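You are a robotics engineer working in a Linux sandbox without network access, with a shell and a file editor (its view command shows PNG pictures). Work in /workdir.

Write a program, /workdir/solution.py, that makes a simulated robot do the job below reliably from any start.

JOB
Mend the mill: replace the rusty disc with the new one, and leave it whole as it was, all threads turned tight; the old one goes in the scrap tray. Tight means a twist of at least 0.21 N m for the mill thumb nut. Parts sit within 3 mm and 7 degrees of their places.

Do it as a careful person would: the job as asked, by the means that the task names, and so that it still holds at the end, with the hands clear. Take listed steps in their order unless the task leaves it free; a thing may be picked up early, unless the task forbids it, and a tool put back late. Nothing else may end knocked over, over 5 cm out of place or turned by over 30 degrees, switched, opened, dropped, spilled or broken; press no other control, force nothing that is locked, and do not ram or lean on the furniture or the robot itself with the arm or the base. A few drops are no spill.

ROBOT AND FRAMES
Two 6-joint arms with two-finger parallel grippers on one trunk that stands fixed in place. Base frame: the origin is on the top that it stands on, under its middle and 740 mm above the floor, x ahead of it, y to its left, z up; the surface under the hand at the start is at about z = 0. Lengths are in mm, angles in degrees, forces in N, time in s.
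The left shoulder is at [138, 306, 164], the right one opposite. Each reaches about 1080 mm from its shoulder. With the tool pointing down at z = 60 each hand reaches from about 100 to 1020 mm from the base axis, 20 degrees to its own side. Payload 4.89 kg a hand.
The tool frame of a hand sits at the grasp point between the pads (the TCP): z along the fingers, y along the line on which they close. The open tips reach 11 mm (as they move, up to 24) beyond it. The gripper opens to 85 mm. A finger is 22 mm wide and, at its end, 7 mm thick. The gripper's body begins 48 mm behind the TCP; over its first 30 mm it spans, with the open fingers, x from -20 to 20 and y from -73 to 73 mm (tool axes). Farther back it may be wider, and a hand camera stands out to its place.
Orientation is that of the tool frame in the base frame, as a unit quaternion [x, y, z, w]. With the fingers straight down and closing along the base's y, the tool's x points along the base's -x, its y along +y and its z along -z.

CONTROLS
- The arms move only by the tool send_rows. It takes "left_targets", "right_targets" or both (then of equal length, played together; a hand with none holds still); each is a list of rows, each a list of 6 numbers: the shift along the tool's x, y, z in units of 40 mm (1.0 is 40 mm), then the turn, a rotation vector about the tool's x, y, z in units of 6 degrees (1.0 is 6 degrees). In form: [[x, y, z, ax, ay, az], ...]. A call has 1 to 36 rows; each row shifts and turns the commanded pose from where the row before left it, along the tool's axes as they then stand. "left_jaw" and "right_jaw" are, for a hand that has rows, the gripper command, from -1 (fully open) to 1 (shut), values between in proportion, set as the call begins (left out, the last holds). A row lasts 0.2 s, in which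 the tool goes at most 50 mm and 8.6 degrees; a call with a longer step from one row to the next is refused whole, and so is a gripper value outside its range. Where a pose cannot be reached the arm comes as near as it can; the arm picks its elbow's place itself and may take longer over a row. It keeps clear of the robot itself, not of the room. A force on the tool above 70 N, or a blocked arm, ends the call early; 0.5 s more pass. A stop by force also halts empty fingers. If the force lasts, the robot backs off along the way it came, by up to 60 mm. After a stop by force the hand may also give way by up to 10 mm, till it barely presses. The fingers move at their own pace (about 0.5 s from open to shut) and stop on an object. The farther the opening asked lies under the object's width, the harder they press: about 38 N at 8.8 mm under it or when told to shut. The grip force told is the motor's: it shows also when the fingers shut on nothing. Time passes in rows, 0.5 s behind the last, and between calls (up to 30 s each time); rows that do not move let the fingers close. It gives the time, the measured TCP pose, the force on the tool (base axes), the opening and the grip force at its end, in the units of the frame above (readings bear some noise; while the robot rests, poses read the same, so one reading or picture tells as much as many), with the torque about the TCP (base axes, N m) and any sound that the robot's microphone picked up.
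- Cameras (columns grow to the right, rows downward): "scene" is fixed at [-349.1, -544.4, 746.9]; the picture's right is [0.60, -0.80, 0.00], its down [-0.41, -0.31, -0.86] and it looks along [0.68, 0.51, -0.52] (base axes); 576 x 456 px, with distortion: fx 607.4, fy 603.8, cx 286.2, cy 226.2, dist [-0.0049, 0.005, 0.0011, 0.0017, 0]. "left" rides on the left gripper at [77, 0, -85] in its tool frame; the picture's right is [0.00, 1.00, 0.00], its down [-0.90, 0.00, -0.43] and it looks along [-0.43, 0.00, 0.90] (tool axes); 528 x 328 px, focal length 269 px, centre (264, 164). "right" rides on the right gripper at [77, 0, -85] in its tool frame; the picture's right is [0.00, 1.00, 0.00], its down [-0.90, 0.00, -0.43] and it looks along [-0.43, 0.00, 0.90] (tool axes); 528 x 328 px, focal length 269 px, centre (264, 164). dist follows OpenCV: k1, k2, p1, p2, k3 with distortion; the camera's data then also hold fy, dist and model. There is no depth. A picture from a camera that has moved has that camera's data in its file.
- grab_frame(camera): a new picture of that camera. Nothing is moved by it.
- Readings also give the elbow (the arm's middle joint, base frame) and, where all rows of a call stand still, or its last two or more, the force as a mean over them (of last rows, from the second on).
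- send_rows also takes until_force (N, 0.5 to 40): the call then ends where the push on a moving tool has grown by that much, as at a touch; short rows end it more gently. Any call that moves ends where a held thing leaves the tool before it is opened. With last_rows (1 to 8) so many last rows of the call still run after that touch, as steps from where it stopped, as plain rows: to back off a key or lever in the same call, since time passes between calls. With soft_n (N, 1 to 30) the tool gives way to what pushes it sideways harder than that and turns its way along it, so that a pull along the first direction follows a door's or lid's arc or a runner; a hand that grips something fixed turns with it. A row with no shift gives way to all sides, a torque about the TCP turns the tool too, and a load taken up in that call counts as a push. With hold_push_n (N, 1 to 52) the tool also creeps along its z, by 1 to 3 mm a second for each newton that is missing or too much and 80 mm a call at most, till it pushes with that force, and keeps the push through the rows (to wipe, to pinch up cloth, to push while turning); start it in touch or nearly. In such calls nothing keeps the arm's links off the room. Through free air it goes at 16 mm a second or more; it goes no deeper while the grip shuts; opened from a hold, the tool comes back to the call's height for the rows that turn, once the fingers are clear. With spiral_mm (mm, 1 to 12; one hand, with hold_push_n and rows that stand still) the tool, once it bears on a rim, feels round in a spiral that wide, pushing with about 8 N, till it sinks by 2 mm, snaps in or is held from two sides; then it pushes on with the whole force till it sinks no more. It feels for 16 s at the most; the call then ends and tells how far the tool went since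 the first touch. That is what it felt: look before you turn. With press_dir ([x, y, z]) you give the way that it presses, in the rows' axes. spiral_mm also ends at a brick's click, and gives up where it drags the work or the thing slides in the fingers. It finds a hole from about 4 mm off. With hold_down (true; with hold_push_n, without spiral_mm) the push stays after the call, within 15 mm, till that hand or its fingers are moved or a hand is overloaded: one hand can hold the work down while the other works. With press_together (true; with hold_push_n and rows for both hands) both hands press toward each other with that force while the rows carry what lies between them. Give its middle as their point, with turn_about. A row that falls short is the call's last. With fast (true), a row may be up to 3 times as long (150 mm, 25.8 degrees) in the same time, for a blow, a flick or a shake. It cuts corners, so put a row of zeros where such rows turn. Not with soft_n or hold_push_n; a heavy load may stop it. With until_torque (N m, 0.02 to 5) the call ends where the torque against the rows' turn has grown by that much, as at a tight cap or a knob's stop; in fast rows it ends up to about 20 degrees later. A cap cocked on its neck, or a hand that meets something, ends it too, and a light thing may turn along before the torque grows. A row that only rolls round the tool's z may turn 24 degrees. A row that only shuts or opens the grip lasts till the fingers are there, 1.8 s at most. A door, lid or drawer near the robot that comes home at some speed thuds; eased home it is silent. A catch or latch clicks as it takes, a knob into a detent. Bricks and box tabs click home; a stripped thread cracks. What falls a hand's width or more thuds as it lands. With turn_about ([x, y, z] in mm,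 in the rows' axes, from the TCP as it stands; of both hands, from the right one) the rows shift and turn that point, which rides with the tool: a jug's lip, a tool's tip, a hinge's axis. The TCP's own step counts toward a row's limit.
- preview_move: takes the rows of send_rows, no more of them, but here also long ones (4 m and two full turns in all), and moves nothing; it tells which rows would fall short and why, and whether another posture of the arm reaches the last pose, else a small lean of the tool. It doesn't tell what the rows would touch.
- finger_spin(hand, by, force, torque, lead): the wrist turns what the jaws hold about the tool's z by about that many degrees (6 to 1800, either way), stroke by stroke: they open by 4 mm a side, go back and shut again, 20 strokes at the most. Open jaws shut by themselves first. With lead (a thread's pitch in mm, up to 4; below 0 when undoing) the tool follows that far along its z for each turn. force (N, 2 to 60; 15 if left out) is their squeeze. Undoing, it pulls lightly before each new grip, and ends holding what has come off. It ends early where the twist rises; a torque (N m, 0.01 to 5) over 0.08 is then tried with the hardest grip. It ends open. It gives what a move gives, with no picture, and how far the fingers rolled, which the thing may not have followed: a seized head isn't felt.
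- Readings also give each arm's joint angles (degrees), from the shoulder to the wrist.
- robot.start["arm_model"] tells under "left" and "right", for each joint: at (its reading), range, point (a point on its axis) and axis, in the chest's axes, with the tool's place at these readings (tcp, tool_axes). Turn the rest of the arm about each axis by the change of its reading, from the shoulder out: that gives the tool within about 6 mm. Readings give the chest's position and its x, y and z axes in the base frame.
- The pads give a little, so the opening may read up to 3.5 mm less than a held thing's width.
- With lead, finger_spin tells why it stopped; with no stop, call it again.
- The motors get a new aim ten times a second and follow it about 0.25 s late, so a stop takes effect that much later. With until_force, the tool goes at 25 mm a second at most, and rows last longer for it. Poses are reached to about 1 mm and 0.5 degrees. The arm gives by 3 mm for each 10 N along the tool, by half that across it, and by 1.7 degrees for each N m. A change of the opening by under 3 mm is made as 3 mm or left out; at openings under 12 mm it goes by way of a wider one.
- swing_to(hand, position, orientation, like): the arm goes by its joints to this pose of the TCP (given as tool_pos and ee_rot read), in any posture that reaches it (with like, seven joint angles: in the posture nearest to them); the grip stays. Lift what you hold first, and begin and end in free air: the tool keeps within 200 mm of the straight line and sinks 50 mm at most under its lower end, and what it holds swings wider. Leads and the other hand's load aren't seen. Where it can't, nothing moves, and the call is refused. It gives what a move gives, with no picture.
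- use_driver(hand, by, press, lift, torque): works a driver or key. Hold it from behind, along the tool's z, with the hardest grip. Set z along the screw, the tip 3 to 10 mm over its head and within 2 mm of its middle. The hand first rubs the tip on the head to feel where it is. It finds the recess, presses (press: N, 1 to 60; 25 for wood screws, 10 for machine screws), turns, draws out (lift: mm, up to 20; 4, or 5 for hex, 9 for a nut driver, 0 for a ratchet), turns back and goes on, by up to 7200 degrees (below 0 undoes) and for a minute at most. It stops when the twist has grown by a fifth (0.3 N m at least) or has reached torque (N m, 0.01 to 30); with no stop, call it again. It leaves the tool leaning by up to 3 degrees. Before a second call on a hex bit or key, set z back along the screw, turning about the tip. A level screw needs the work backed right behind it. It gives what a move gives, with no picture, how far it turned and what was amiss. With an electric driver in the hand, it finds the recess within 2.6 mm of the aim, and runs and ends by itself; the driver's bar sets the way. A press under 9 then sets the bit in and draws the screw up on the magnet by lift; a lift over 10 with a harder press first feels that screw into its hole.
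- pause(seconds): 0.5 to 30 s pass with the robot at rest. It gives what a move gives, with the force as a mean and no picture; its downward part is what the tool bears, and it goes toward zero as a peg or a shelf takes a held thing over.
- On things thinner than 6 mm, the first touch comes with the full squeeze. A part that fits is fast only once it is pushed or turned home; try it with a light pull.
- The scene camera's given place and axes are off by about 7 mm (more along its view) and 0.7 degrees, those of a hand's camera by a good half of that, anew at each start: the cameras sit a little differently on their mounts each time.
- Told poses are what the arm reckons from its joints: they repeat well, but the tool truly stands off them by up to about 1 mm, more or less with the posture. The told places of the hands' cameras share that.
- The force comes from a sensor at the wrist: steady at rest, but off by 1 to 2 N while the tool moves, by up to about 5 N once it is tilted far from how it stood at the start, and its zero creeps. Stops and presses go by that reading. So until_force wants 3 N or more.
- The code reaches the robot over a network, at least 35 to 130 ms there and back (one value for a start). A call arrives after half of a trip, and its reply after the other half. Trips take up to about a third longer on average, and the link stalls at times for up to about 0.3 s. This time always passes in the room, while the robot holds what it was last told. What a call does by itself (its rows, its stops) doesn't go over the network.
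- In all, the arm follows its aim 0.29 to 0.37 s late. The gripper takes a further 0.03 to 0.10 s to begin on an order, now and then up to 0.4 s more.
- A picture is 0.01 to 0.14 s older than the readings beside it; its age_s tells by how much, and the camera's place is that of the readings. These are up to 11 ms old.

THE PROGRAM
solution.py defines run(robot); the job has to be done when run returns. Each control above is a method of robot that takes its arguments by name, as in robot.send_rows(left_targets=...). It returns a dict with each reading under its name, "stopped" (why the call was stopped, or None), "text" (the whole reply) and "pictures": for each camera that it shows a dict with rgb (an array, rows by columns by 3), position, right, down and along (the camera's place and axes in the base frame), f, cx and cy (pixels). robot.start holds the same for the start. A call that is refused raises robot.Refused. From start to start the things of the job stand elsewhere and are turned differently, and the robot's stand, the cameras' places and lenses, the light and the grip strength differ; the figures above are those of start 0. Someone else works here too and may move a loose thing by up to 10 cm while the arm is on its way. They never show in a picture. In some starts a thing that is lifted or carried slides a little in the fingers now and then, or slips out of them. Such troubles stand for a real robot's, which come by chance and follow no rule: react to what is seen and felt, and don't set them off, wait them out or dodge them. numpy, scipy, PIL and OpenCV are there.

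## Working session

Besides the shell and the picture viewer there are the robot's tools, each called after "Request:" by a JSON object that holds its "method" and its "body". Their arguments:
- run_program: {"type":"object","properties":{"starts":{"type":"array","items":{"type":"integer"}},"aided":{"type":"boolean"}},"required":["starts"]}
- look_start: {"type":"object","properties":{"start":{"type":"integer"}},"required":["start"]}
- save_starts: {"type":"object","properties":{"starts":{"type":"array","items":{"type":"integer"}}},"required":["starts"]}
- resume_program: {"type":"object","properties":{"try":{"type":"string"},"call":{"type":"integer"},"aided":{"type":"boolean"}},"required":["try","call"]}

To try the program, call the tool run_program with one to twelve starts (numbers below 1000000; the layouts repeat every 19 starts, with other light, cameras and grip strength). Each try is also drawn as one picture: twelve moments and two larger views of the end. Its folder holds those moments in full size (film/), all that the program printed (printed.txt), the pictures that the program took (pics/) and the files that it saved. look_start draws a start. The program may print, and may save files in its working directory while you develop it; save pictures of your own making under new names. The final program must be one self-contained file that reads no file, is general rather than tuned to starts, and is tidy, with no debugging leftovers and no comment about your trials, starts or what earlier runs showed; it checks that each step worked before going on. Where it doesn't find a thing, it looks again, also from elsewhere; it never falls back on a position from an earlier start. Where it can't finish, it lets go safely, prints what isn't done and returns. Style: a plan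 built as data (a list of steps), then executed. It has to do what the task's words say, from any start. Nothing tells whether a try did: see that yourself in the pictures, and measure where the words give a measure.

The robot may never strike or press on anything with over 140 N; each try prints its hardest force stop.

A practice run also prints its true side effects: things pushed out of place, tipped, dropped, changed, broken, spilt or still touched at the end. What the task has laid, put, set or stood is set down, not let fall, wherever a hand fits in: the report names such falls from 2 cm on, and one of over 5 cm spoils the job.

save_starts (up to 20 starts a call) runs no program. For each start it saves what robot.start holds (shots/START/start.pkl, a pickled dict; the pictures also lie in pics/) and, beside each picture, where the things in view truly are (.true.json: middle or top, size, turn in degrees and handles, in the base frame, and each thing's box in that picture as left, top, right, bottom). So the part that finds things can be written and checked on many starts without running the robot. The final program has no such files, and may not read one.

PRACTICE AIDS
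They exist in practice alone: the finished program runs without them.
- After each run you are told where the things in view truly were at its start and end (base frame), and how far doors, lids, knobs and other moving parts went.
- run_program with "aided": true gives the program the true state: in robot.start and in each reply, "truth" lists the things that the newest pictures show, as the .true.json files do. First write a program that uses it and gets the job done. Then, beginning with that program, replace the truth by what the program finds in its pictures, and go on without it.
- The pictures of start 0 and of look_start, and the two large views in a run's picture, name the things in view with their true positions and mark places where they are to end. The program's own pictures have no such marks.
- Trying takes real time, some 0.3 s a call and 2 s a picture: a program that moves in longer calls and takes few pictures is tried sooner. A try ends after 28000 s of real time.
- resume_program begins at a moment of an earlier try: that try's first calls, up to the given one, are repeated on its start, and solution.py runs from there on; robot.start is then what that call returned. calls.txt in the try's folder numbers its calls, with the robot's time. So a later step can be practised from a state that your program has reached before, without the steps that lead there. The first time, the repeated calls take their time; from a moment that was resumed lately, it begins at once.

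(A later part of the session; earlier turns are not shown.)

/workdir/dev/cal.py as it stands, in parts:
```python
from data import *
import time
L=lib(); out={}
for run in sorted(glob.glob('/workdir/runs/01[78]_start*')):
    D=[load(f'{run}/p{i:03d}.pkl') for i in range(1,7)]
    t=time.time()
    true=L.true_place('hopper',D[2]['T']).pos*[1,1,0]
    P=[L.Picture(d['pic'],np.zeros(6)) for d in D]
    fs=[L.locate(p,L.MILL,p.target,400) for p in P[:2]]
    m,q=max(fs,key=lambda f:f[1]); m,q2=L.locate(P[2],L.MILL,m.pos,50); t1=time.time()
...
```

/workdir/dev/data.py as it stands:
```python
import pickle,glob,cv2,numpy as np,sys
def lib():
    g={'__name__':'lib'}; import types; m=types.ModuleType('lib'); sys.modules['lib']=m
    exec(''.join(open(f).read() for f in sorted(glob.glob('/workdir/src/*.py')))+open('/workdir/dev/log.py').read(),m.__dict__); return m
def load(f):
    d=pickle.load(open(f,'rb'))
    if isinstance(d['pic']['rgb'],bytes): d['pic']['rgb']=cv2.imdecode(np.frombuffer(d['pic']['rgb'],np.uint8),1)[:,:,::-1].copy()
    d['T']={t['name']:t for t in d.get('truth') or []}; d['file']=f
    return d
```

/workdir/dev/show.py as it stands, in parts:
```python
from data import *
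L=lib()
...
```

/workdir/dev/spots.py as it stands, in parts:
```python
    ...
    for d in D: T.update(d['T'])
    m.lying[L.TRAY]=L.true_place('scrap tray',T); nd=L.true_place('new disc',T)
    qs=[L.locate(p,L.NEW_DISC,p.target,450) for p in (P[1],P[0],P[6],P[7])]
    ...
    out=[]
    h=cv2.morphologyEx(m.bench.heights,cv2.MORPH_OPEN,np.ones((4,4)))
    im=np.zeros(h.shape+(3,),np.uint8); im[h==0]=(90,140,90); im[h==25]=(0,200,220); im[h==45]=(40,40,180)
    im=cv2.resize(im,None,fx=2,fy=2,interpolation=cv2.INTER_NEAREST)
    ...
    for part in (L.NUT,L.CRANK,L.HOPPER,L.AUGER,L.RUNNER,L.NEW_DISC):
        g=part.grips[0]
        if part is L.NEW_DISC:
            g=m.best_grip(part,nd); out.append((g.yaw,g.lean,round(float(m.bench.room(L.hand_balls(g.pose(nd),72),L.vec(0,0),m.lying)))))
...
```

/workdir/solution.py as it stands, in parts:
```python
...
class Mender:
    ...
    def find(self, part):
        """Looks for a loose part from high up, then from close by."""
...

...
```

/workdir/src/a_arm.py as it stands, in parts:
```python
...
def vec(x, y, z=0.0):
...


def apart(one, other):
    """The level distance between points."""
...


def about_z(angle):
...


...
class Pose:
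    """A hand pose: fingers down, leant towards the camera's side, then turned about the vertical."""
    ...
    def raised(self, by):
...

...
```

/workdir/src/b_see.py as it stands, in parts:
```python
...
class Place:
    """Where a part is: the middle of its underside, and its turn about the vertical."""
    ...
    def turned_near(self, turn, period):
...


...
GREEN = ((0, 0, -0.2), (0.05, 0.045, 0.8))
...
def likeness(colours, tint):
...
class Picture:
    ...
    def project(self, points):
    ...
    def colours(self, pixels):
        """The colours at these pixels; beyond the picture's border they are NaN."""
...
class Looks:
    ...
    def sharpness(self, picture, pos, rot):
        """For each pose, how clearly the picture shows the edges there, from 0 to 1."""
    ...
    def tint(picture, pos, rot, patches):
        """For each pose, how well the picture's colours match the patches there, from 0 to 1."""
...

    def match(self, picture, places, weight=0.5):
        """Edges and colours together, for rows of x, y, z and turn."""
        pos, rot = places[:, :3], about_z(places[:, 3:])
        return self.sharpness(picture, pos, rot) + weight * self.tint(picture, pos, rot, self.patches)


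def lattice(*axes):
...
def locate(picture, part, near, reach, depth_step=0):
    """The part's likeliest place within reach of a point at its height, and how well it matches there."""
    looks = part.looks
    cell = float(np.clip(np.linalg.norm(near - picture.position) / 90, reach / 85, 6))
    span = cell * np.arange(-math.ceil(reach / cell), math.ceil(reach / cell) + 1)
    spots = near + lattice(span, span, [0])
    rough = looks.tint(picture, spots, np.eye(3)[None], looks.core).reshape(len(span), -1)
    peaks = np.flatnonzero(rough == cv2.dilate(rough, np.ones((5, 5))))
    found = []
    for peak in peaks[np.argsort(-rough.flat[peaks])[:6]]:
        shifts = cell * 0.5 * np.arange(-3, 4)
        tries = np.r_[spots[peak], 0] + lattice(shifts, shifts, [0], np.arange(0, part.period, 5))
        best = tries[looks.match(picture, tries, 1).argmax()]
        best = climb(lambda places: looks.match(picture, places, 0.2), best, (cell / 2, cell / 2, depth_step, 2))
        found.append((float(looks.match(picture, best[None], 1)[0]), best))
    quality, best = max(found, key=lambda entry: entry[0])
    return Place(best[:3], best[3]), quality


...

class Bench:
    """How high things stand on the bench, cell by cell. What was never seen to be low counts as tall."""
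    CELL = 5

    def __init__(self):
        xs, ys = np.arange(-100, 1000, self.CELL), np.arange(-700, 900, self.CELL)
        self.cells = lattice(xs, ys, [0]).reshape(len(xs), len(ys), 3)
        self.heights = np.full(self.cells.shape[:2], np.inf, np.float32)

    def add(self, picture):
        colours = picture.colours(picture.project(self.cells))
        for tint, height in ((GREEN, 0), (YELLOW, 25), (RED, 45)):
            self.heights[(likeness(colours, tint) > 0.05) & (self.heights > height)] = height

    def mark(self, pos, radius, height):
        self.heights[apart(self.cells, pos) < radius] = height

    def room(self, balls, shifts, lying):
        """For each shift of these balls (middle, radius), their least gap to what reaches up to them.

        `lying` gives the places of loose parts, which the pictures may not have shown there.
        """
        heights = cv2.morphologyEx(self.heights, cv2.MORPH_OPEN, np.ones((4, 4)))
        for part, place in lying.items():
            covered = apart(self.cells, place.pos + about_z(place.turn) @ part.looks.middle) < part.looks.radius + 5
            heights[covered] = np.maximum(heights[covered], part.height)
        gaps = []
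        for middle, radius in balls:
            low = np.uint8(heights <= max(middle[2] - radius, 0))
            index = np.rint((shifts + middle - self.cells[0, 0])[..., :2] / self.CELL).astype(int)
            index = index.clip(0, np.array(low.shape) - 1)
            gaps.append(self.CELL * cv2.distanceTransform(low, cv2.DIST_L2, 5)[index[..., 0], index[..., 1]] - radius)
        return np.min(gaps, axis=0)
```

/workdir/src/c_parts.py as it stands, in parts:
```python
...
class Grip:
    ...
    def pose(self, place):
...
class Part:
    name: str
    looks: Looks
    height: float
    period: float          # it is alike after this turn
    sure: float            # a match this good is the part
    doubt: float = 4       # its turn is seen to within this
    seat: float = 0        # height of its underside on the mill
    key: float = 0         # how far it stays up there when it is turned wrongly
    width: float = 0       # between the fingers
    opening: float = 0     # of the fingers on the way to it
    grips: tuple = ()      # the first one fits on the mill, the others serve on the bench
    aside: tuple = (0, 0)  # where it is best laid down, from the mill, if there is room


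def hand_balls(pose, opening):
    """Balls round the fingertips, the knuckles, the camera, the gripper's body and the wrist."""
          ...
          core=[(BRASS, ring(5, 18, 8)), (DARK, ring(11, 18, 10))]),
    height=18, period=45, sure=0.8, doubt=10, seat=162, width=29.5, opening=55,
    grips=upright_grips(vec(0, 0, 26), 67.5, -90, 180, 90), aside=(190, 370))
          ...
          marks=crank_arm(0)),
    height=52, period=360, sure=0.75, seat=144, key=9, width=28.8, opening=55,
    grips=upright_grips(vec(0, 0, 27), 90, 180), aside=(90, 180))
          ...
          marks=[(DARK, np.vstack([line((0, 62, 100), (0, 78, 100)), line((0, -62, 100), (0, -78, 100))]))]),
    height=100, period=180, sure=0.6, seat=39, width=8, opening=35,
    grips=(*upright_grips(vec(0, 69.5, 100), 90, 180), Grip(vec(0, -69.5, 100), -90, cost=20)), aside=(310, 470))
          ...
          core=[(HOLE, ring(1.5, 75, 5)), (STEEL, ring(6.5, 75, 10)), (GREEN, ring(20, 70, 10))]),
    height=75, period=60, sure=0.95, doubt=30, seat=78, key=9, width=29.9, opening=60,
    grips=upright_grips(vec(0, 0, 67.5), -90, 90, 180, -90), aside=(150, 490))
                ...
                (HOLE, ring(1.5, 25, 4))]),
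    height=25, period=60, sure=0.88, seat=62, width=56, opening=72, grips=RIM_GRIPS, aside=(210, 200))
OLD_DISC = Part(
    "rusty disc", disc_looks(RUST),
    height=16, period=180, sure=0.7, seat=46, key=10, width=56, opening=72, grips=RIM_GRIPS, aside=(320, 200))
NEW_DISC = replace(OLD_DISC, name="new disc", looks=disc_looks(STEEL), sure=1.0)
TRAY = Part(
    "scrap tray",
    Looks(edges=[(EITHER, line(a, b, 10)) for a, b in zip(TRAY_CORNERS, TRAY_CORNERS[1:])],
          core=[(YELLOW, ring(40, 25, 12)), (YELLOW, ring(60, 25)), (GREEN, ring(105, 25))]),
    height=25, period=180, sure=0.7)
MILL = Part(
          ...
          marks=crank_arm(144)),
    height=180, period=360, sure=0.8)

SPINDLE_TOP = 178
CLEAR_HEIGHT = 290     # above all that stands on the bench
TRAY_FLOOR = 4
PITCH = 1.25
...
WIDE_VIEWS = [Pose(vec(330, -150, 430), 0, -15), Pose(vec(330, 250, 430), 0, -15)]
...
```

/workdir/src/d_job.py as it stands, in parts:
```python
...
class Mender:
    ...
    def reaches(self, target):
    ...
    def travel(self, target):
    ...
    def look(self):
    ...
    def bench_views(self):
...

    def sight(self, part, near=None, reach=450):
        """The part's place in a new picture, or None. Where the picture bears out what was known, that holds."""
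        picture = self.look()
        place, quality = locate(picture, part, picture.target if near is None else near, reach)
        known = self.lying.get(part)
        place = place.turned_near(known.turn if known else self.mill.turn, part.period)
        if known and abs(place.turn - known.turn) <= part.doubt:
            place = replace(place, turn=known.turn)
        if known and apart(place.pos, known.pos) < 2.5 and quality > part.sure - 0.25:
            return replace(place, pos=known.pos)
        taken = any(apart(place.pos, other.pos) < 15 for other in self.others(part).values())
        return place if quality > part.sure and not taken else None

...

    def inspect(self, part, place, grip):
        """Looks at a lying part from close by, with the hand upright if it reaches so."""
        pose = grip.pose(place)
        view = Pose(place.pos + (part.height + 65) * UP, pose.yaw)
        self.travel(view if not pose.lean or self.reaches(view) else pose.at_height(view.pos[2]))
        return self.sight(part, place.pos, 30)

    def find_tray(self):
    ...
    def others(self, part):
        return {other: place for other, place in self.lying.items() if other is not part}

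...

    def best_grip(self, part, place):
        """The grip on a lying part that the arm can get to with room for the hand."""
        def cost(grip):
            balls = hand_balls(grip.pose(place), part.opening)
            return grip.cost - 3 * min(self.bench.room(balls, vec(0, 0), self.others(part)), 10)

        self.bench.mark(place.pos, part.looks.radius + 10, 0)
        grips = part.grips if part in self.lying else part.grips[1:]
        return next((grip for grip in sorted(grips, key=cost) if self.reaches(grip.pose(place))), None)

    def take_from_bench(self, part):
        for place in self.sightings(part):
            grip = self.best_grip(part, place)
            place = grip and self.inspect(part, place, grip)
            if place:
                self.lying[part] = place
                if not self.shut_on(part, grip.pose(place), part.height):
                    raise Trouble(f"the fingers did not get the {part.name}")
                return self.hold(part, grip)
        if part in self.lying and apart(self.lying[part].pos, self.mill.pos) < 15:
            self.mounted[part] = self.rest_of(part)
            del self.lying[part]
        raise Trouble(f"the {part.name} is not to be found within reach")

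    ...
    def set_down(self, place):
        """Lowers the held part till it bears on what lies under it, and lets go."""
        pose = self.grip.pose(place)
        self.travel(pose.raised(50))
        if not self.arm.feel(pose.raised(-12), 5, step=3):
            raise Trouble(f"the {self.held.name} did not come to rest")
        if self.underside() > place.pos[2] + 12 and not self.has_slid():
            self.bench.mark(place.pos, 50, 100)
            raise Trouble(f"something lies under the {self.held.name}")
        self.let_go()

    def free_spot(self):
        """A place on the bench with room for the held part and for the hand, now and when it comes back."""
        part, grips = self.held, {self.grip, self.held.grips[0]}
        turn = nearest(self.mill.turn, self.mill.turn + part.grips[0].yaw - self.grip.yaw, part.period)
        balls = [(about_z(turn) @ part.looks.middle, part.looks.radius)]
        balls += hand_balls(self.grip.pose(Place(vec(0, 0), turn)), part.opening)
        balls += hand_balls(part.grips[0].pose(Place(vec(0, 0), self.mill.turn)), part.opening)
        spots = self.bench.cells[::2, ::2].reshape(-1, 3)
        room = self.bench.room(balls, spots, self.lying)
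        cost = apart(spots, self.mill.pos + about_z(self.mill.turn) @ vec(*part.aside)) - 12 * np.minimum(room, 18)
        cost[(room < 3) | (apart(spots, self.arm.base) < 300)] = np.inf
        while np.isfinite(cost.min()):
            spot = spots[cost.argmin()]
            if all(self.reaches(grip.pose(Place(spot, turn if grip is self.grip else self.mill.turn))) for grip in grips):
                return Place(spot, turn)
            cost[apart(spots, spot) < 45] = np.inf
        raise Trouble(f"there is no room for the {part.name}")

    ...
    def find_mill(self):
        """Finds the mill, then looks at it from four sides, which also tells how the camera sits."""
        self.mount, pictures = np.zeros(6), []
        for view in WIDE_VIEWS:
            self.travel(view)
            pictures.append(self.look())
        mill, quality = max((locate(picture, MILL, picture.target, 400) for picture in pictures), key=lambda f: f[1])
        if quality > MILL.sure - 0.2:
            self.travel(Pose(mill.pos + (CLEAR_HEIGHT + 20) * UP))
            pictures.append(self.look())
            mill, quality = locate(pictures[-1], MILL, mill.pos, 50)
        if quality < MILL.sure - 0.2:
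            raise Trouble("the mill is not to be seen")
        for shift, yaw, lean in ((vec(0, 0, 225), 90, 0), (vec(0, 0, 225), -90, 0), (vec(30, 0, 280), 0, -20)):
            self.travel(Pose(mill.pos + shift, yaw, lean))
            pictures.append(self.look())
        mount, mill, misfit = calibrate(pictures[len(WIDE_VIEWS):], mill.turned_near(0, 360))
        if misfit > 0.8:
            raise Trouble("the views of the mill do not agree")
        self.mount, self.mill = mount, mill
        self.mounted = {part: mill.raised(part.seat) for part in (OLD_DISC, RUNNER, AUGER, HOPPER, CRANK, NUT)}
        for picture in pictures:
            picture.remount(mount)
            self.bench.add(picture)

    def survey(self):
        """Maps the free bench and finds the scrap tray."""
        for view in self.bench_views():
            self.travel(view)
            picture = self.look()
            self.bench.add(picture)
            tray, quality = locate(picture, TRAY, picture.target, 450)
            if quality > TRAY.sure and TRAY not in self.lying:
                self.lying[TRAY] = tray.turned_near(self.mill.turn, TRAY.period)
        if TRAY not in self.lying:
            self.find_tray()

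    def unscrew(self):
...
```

```bash
cd /workdir && python - <<'E'
s=open('src/b_see.py').read()
s=s.replace('''        found.append((float(looks.match(picture, best[None], 1)[0]), best))
    quality, best = max(found, key=lambda entry: entry[0])
    return Place(best[:3], best[3]), quality
''','''        found.append(Place(best[:3], best[3]))
    return max(((place, looks.quality(picture, place)) for place in found), key=lambda find: find[1])
''')
s=s.replace('''    def match(self, picture, places, weight=0.5):
        """Edges and colours together, for rows of x, y, z and turn."""
        pos, rot = places[:, :3], about_z(places[:, 3:])
        return self.sharpness(picture, pos, rot) + weight * self.tint(picture, pos, rot, self.patches)
''','''    def match(self, picture, places, weight):
        """Edges and colours together, for rows of x, y, z and turn."""
        pos, rot = places[:, :3], about_z(places[:, 3:])
        return self.sharpness(picture, pos, rot) + weight * self.tint(picture, pos, rot, self.patches)

    def quality(self, picture, place):
        """High only where both the edges and the colours are there."""
        pos, rot = place.pos[None], about_z(place.turn)[None]
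        return float((self.sharpness(picture, pos, rot) * self.tint(picture, pos, rot, self.patches))[0])
''')
i=s.index('class Bench')
s=s[:i]+'''class Bench:
    """How high things stand on the bench, cell by cell. Where it was never seen bare, they count as tall."""
    CELL = 5

    def __init__(self):
        xs, ys = np.arange(-100, 1000, self.CELL), np.arange(-700, 900, self.CELL)
        self.cells = lattice(xs, ys, [0]).reshape(len(xs), len(ys), 3)
        self.heights = np.full(self.cells.shape[:2], np.inf, np.float32)

    def add(self, picture):
        bare = np.uint8(likeness(picture.colours(picture.project(self.cells)), GREEN) > 0.1)
        self.heights[cv2.medianBlur(bare, 3) > 0] = 0

    def cap(self, pos, radius, height):
        """Notes that nothing round this point is higher than that."""
        self.heights[(apart(self.cells, pos) < radius) & (self.heights > height)] = height

    def block(self, pos, radius):
        self.heights[apart(self.cells, pos) < radius] = np.inf

    def room(self, balls, shifts, places):
        """For each shift of these balls (middle, radius), their least gap to what reaches up to them.

        The parts at the given places are in the way as well.
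        """
        heights = cv2.morphologyEx(self.heights, cv2.MORPH_OPEN, np.ones((3, 3)))
        for part, place in places.items():
            covered = apart(self.cells, place.pos + about_z(place.turn) @ part.looks.middle) < part.looks.radius + 3
            heights[covered] = np.maximum(heights[covered], place.pos[2] + part.height)
        gaps = []
        for middle, radius in balls:
            low = np.uint8(heights <= max(middle[2] - radius, 0))
            index = np.rint((shifts + middle - self.cells[0, 0])[..., :2] / self.CELL).astype(int)
            index = index.clip(0, np.array(low.shape) - 1)
            gaps.append(self.CELL * cv2.distanceTransform(low, cv2.DIST_L2, 5)[index[..., 0], index[..., 1]] - radius)
        return np.min(gaps, axis=0)
'''
open('src/b_see.py','w').write(s)
E
cd dev && sed -i 's/L.Picture(d\[.pic.\],np.zeros(6)) for d in D\]/&/' cal.py && python cal.py | cut -c1-40 && python loc.py 2>&1 | tail -30; python - <<'E'
import pickle,numpy as np
R=pickle.load(open('/workdir/v/comp.pkl','rb'))
np.set_printoptions(precision=2,suppress=True,linewidth=200)
for n in sorted({r[0] for r in R}):
    T=[r for r in R if r[0]==n and r[1] and r[2]]; F=[r for r in R if r[0]==n and not r[1]]
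    fn=lambda r:r[4]*(r[6]-r[4])
    print(n,np.percentile([fn(r) for r in T],[0,5,20,50]) if T else '',np.percentile([fn(r) for r in F],[50,90,98,100]))
E
```

```text
7_start0 0.5 0.52 [-1.  3.] 0 [-3.  -0.7
_start12 0.43 0.43 [-0. -3.] 0 [ 3.6 -1.
8_start1 0.45 0.52 [-4. -2.] 0 [ 1.5  3.
_start10 0.31 0.41 [-3. -1.] 1 [ 0.4 -0.
_start11 0.3 0.48 [2. 5.] 0 [-3.1 -0.7 -
_start13 0.46 0.42 [ 2. -0.] 0 [ 1.5 -1.
_start14 0.48 0.51 [-3.  4.] 0 [-2.3 -1.
8_start2 0.45 0.52 [4. 1.] 1 [ 0.  -3.6 
8_start3 0.28 0.41 [-1. -4.] 1 [ 1.7 -1.
8_start4 0.3 0.52 [-7. -0.] 0 [-0.7  4.3
8_start5 0.46 0.52 [-4. -3.] 0 [ 3.   3.
8_start6 0.44 0.37 [-2. -5.] 0 [ 3.7  2.
8_start7 0.27 0.53 [-3. -4.] 0 [ 2.   2.
8_start9 0.25 0.22 [-8.  1.] -2 [ 0.3  2
('auger', 'far') 8 xy [0.8 1.  1.1] turn [16.4 26.6 28.2] q [0.45 0.46 0.54]
('auger', 'near') 14 xy [0.6 1.  1.5] turn [ 6.2 14.  19.9] q [0.35 0.38 0.42]
('crank', 'far') 13 xy [1.2 2.3 2.6] turn [0.2 0.7 4.1] q [0.32 0.43 0.5 ]
('crank', 'near') 16 xy [1.  1.9 2.6] turn [0.2 0.6 0.9] q [0.35 0.42 0.49]
('hopper', 'far') 7 xy [0.7 1.1 1.4] turn [0.2 0.4 0.5] q [0.47 0.5  0.55]
('hopper', 'near') 12 xy [0.5 1.  1.2] turn [0.2 0.4 0.5] q [0.15 0.16 0.35]
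('new disc', 'far') 9 xy [1.2 1.5 1.7] turn [0.5 0.8 1. ] q [0.47 0.5  0.55]
('new disc', 'near') 20 xy [1.  1.6 2.1] turn [0.4 0.6 0.8] q [0.36 0.47 0.51]
('runner', 'far') 11 xy [0.7 1.3 2. ] turn [0.6 0.8 0.8] q [0.32 0.33 0.45]
('runner', 'near') 14 xy [0.7 1.5 1.8] turn [0.5 0.8 1.5] q [0.32 0.33 0.38]
('scrap tray', 'far') 9 xy [0.7 3.7 4.2] turn [0.2 0.8 1.2] q [0.51 0.51 0.55]
('scrap tray', 'near') 7 xy [2.3 3.6 4.9] turn [0.6 1.6 2.9] q [0.21 0.26 0.31]
('thumb nut', 'far') 15 xy [0.8 1.3 1.7] turn [ 6.5 14.3 21. ] q [0.34 0.41 0.58]
('thumb nut', 'near') 16 xy [0.5 0.9 1. ] turn [ 4.8 15.9 19.9] q [0.27 0.42 0.52]
neg rusty disc 12 [0.05 0.05 0.06 0.07]
neg runner 15 [0.12 0.12 0.12 0.12]
neg new disc 9 [0.11 0.15 0.17 0.18]
neg hopper 9 [0.04 0.04 0.04 0.05]
neg crank 3 [0.02 0.1  0.13]
neg auger 5 [0.12 0.12 0.15 0.19]
31
auger [0.46 0.46 0.51 0.55] [0.2  0.24 0.27 0.28]
crank [0.23 0.41 0.47 0.58] [0.15 0.19 0.21 0.24]
hopper [0.3  0.34 0.41 0.53] [0.11 0.16 0.18 0.19]
new disc [0.23 0.3  0.34 0.47] [0.16 0.22 0.25 0.27]
runner [0.32 0.32 0.36 0.45] [0.13 0.16 0.17 0.18]
rusty disc  [0.06 0.28 0.29 0.3 ]
scrap tray [0.33 0.45 0.52 0.56] [0.28 0.65 0.7  0.74]
thumb nut [0.19 0.35 0.54 0.57] [0.11 0.17 0.19 0.2 ]
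```

```bash
cd /workdir && python - <<'E'
s=open('src/c_parts.py').read()
for a,b in (('period=45, sure=0.8, doubt=10','period=45, sure=0.23, doubt=23'),('period=360, sure=0.75','period=360, sure=0.25'),('period=180, sure=0.6,','period=180, sure=0.2,'),('sure=0.95','sure=0.3'),('sure=0.88','sure=0.23'),
            ('period=180, sure=0.7, seat','period=180, sure=0.2, seat'),('sure=1.0)','sure=0.28)'),('period=180, sure=0.7)','period=180, sure=0.25)'),('period=360, sure=0.8)','period=360, sure=0.15)')):
    assert a in s,a; s=s.replace(a,b)
s=s.replace("# a match this good is the part","# a match of this quality is the part")
open('src/c_parts.py','w').write(s)
s=open('src/d_job.py').read()
i=s.index('    def sight(self'); j=s.index('    def inspect(')
s=s[:i]+'''    def sight(self, picture, part, near, reach):
        """The part's place in the picture, or None. As far as the picture bears out what was known, that holds."""
        place, quality = locate(picture, part, near, reach)
        known = self.lying.get(part)
        place = place.turned_near(known.turn if known else self.mill.turn, part.period)
        if known and abs(place.turn - known.turn) <= part.doubt:
            place = replace(place, turn=known.turn)
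        if known and apart(place.pos, known.pos) < 2.5 and quality > 0.5 * part.sure:
            return replace(place, pos=known.pos)
        taken = any(apart(place.pos, other.pos) < 15 for other in self.others(part).values())
        return place if quality > part.sure and not taken else None

    def guesses(self, part):
        """Where the part may be: at its last place, or wherever a wide view of the bench suggests it."""
        if part in self.lying:
            yield self.lying[part].pos
        for view in WIDE_VIEWS + self.bench_views():
            self.travel(view)
            picture = self.look()
            place, quality = locate(picture, part, picture.target, 450)
            if quality > 0.7 * part.sure:
                yield place.pos

    def sightings(self, part):
        """The guesses that a look from straight above bears out."""
        yaw = self.mill.turn + (part.grips[0].yaw if part.grips else -90)
        for near in self.guesses(part):
            views = [Pose(near + vec(ahead, 0, CLEAR_HEIGHT + 25), yaw) for ahead in (0, 120)]
            view = next(filter(self.reaches, views), None)
            if view:
                self.travel(view)
                picture = self.look()
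                self.bench.add(picture)
                place = self.sight(picture, part, near, 150)
                if place:
                    yield place

'''+s[j:]
s=s.replace("return self.sight(part, place.pos, 30)","return self.sight(self.look(), part, place.pos, 30)")
s=s.replace('''        return {other: place for other, place in self.lying.items() if other is not part}''','''        return {other: place for other, place in {**self.lying, **self.mounted}.items() if other is not part}''')
i=s.index('    def best_grip('); j=s.index('    def take_from_bench(')
s=s[:i]+'''    def best_grip(self, part, place):
        """The grip on a lying part that the arm can get to with the most room for the hand, or None."""
        self.bench.cap(place.pos, part.looks.radius + 15, 0)
        room = {grip: self.bench.room(hand_balls(grip.pose(place), part.opening), vec(0, 0), self.others(part))
                for grip in (part.grips if part in self.lying else part.grips[1:])}
        grips = sorted(room, key=lambda grip: grip.cost - 3 * min(room[grip], 10))
        return next((grip for grip in grips if room[grip] > -25 and self.reaches(grip.pose(place))), None)

'''+s[j:]
s=s.replace("self.bench.mark(place.pos, 50, 100)","self.bench.block(place.pos, 40)")
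s=s.replace("room = self.bench.room(balls, spots, self.lying)","room = self.bench.room(balls, spots, self.others(part))")
s=s.replace("MILL.sure - 0.2","MILL.sure")
s=s.replace('''            self.bench.add(picture)

    def survey''','''            self.bench.add(picture)
        self.bench.cap(mill.pos, 115, HOUSING_TOP)
        self.bench.block(mill.pos, 15)

    def survey''')
s=s.replace('''        if TRAY not in self.lying:
            self.find_tray()
''','''        tray = self.lying.get(TRAY) or self.find_tray()
        self.bench.cap(tray.pos, TRAY.looks.radius + 15, TRAY.height)
''')
open('src/d_job.py','w').write(s)
s=open('src/c_parts.py').read()
s=s.replace("SPINDLE_TOP = 178\n","SPINDLE_TOP = 178\nHOUSING_TOP = 56\n")
open('src/c_parts.py','w').write(s)
s=open('dev/spots.py').read()
s=s.replace("; nd=L.true_place","; m.bench.cap(mp,115,56); m.bench.block(mp,15); m.bench.cap(m.lying[L.TRAY].pos,114,25); m.mounted={p:m.mill.raised(p.seat) for p in (L.OLD_DISC,L.RUNNER,L.AUGER,L.HOPPER,L.CRANK,L.NUT)}; nd=L.true_place").replace("im[h==45]","im[h==56]").replace("np.ones((4,4))","np.ones((3,3))")
s=s.replace("        g=part.grips[0]\n","        g=part.grips[0]; m.mounted.pop(L.OLD_DISC if part is L.NEW_DISC else part)\n")
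open('dev/spots.py','w').write(s)
E
cd dev; python spots.py | cut -c1-260
```

```text
7_start0 [(190, 370, 17), (100, 170, 21), (310, 470, 45), (150, 490, 31), (210, 200, 20), (90, 0, 47), (320, 200, 26)] disc [(0.15, 269), (0.46, 3), (0.31, 2), (0.18, 270)] tray [(0.62, 2), (0.57, 3), (0.64, 5)]
_start12 [(190, 370, 17), (100, 170, 21), (310, 470, 45), (150, 490, 31), (210, 200, 20), (-90, 0, 40), (320, 200, 26)] disc [(0.44, 2), (0.2, 391), (0.18, 392), (0.18, 392)] tray [(0.65, 3), (0.38, 5), (0.65, 3)]
8_start1 [(190, 371, 17), (100, 171, 21), (310, 471, 40), (150, 491, 31), (210, 201, 20), (90, 0, 120), (320, 201, 26)] disc [(0.56, 2), (0.31, 5), (0.52, 3), (0.21, 324)] tray [(0.67, 4), (0.56, 3), (0.67, 5)]
_start10 [(191, 370, 17), (101, 170, 21), (301, 470, 45), (141, 490, 31), (211, 200, 20), (90, 0, 32), (321, 200, 26)] disc [(0.33, 2), (0.52, 1), (0.16, 363), (0.18, 367)] tray [(0.63, 3), (0.57, 2), (0.63, 7)]
_start11 [(190, 370, 17), (100, 170, 21), (310, 470, 40), (150, 490, 31), (210, 200, 20), (90, 0, 65), (320, 200, 26)] disc [(0.32, 0), (0.43, 1), (0.17, 534), (0.18, 331)] tray [(0.67, 3), (0.44, 4), (0.62, 6)]
_start13 [(190, 370, 17), (100, 170, 21), (310, 470, 45), (150, 490, 31), (210, 200, 20), (90, 0, 20), (320, 200, 26)] disc [(0.3, 0), (0.41, 1), (0.31, 1), (0.27, 631)] tray [(0.66, 2), (0.53, 4), (0.64, 2)]
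_start14 [(190, 370, 17), (100, 170, 21), (310, 470, 45), (150, 490, 31), (210, 200, 20), (90, 20, 25), (320, 200, 26)] disc [(0.14, 373), (0.36, 3), (0.31, 2), (0.16, 303)] tray [(0.63, 1), (0.55, 3), (0.61, 1)]
8_start2 [(190, 370, 17), (100, 170, 21), (310, 470, 45), (150, 490, 31), (210, 200, 20), (90, 0, 12), (320, 200, 26)] disc [(0.41, 1), (0.26, 49), (0.55, 1), (0.34, 2)] tray [(0.63, 2), (0.47, 3), (0.67, 4)]
8_start3 [(190, 370, 17), (100, 170, 21), (310, 470, 45), (150, 490, 31), (210, 200, 20), (90, 20, 35), (320, 200, 26)] disc [(0.55, 2), (0.47, 4), (0.51, 1), (0.46, 2)] tray [(0.64, 3), (0.5, 4), (0.66, 5)]
8_start4 [(191, 370, 17), (101, 170, 21), (311, 470, 40), (151, 490, 31), (211, 200, 20), (90, 0, 32), (321, 200, 26)] disc [(0.48, 2), (0.17, 276), (0.62, 1), (0.17, 281)] tray [(0.63, 3), (0.52, 2), (0.64, 6)]
8_start5 [(190, 370, 17), (100, 170, 21), (320, 470, 35), (160, 490, 31), (210, 200, 20), (90, 0, 90), (320, 200, 26)] disc [(0.38, 1), (0.47, 4), (0.55, 1), (0.44, 4)] tray [(0.65, 4), (0.55, 2), (0.66, 7)]
8_start6 [(190, 370, 17), (100, 170, 21), (310, 470, 45), (150, 490, 31), (210, 200, 20), (90, 0, 26), (320, 200, 26)] disc [(0.49, 1), (0.47, 2), (0.35, 1), (0.19, 319)] tray [(0.6, 3), (0.33, 3), (0.66, 5)]
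8_start7 [(190, 370, 17), (100, 170, 21), (310, 470, 45), (150, 490, 31), (210, 200, 20), (90, 0, 46), (320, 200, 26)] disc [(0.41, 1), (0.49, 1), (0.37, 0), (0.17, 388)] tray [(0.67, 4), (0.51, 2), (0.64, 5)]
8_start9 [(190, 370, 17), (100, 170, 21), (310, 470, 45), (150, 490, 31), (210, 200, 20), (90, 0, 59), (320, 200, 26)] disc [(0.34, 1), (0.37, 3), (0.19, 480), (0.23, 992)] tray [(0.64, 3), (0.53, 3), (0.6, 5)]
```

View /workdir/v/a.png

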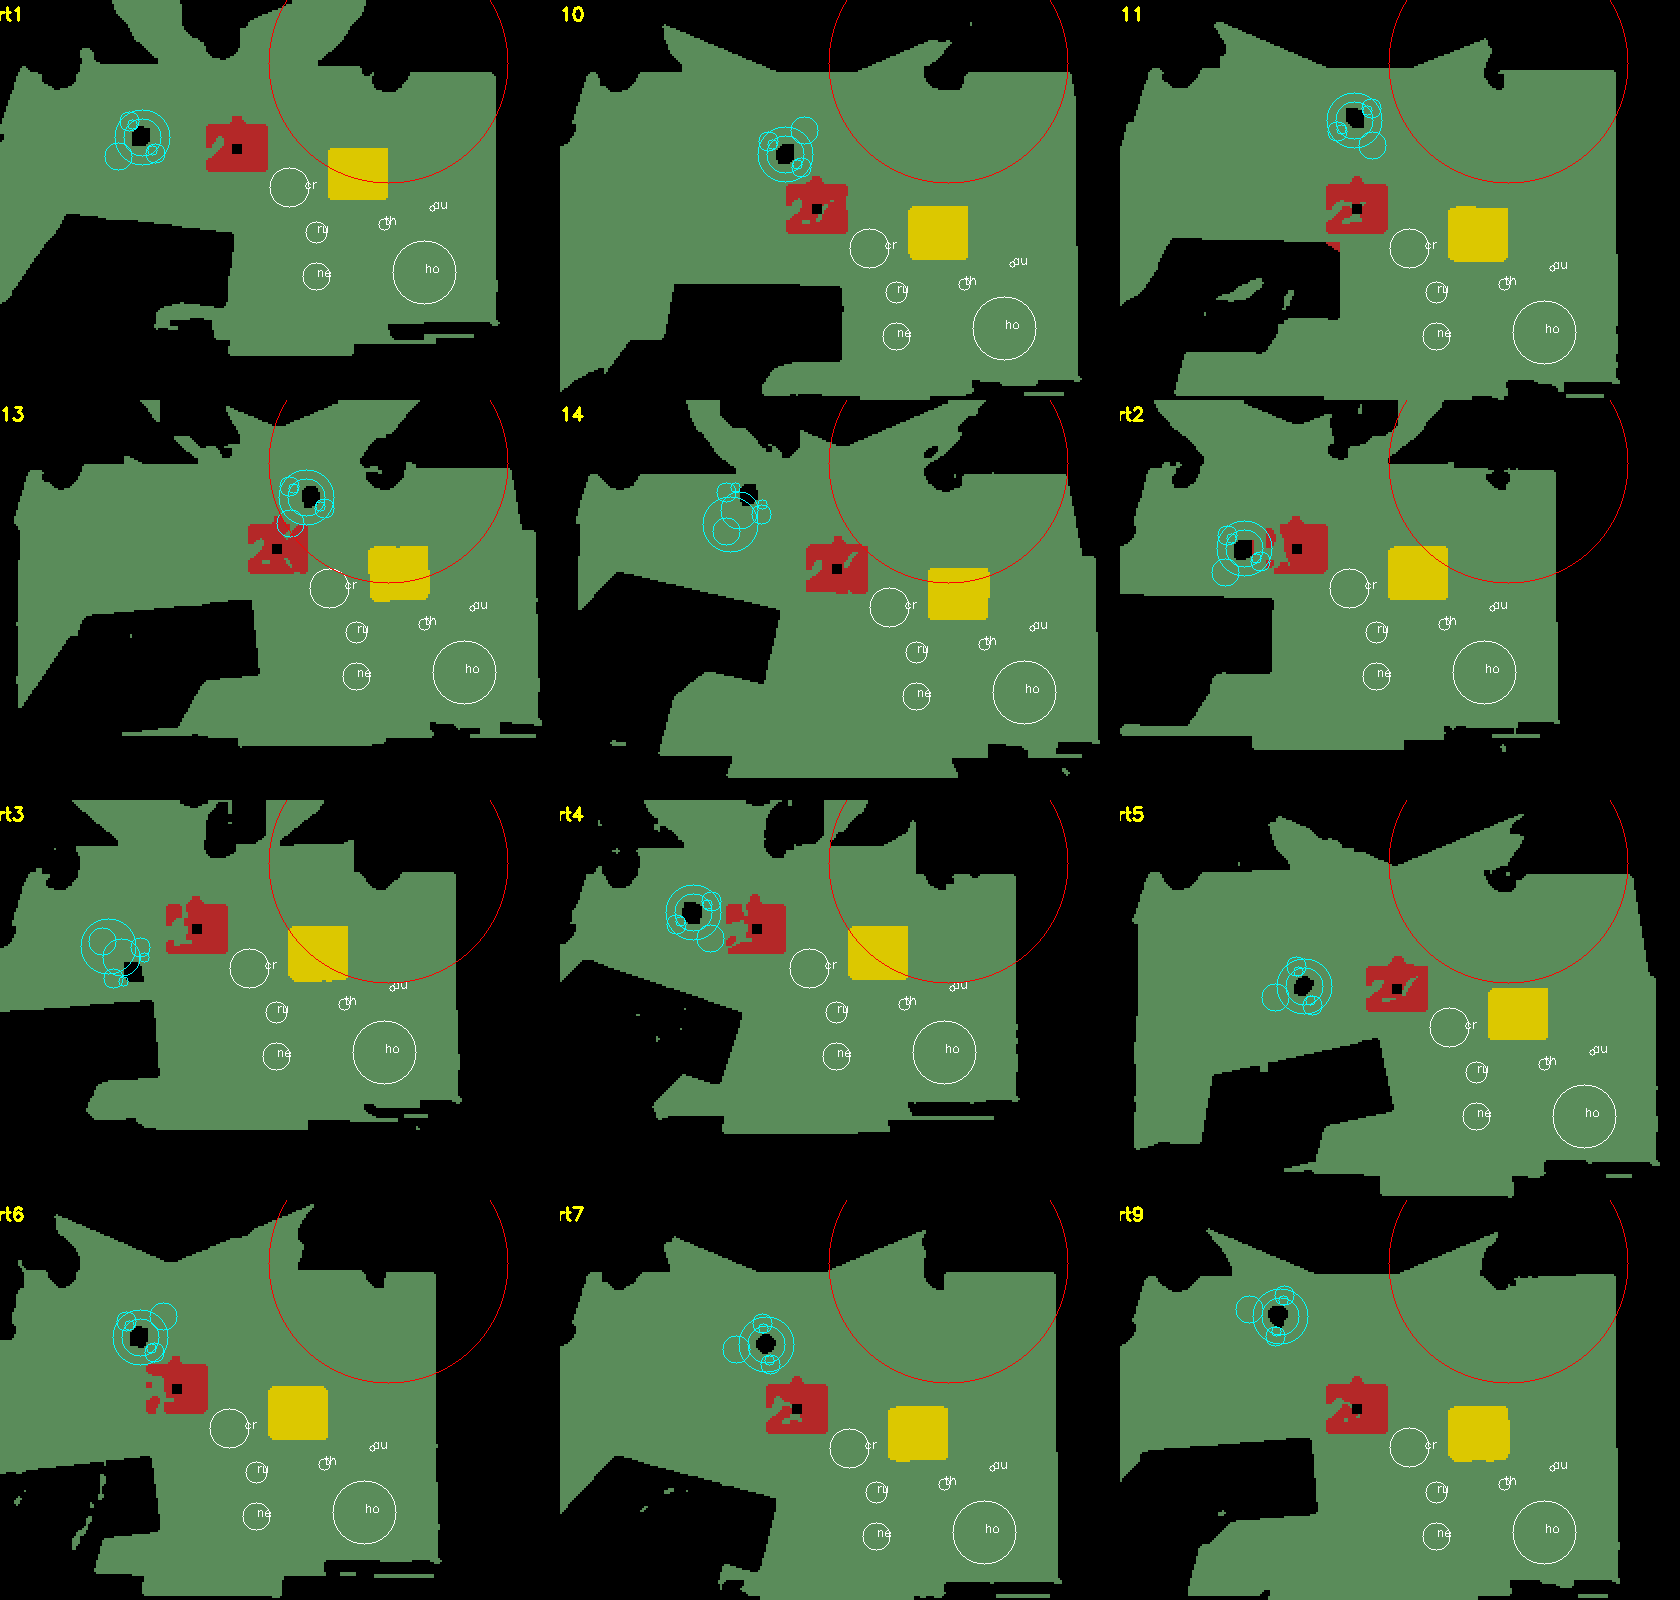

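```bash
cd /workdir && python - <<'E'
s=open('src/d_job.py').read()
s=s.replace('''        self.bench.cap(mill.pos, 115, HOUSING_TOP)
''','''        self.bench.block(mill.pos, 60)
        self.bench.cap(mill.pos, 115, HOUSING_TOP)
''')
open('src/d_job.py','w').write(s)
E
cat src/*.py dev/log.py > solution.py && python -m pyflakes solution.py 2>&1 | head; python -c "import solution"
```

```text
python3.13: No module named pyflakes
```

Request:
{"method": "run_program", "body": {"starts": [3,13], "aided": true}}

```text
start 3: the program ran to its end; ended at 835 s after 529 calls; force stops 0; side effects: none; picture: runs/019_start3/film.png
truly, at the start (base frame, mm): new disc middle [323.0, -214.0, 8.0], turned -131.0 degrees; feed auger middle [220.0, -60.0, 115.0], turned -90.0 degrees; corn hopper middle [220.0, -60.0, 89.0], turned -90.0 degrees; mill crank middle [220.0, -100.0, 170.0], turned -90.0 degrees; mill thumb nut middle [220.0, -60.0, 171.0], turned -90.0 degrees; corn mill leaflet middle [506.0, -371.0, 133.0], turned -85.0 degrees; scrap tray middle [280.0, 240.0, 13.0], turned -90.0 degrees
truly, at the end (base frame, mm): new disc middle [220.0, -60.0, 54.0], turned -90.0 degrees; mill runner middle [220.0, -60.0, 74.0], turned -81.0 degrees; feed auger middle [220.0, -60.0, 115.0], turned -86.0 degrees; corn hopper middle [220.0, -60.0, 89.0], turned -90.0 degrees; mill crank middle [222.0, -100.0, 170.0], turned -88.0 degrees; mill thumb nut middle [220.0, -60.0, 171.0], turned -112.0 degrees; rusty disc middle [282.0, 239.0, 12.0], turned -137.0 degrees; scrap top [280.0, 240.0, 4.0], turned -90.0 degrees; scrap tray middle [280.0, 240.0, 13.0], turned -90.0 degrees
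Could not take off the runner: the part slipped out of the fingers.
Could not lay the new disc ready: the part slipped out of the fingers.
The mill is mended.

start 13: the program ran to its end; ended at 811 s after 504 calls; force stops 0; side effects: none; picture: runs/019_start13/film.png
truly, at the start (base frame, mm): new disc middle [144.0, 217.0, 8.0], turned -33.0 degrees; mill runner middle [270.0, 140.0, 74.0], turned -90.0 degrees; feed auger middle [270.0, 140.0, 115.0], turned -90.0 degrees; corn hopper middle [270.0, 140.0, 89.0], turned -90.0 degrees; mill crank middle [270.0, 100.0, 170.0], turned -90.0 degrees; mill thumb nut middle [270.0, 140.0, 171.0], turned -90.0 degrees; scrap top [330.0, 440.0, 4.0], turned -90.0 degrees; corn mill leaflet middle [510.0, -122.0, 133.0], turned -84.0 degrees; scrap tray middle [330.0, 440.0, 13.0], turned -90.0 degrees
truly, at the end (base frame, mm): new disc middle [270.0, 141.0, 54.0], turned -90.0 degrees; mill runner middle [269.0, 140.0, 74.0], turned -89.0 degrees; feed auger middle [270.0, 140.0, 115.0], turned -87.0 degrees; corn hopper middle [270.0, 141.0, 89.0], turned -90.0 degrees; mill crank middle [270.0, 101.0, 170.0], turned -90.0 degrees; mill thumb nut middle [270.0, 140.0, 171.0], turned -125.0 degrees; rusty disc middle [330.0, 440.0, 12.0], turned -90.0 degrees; scrap top [330.0, 440.0, 4.0], turned -90.0 degrees
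The mill is mended.
```

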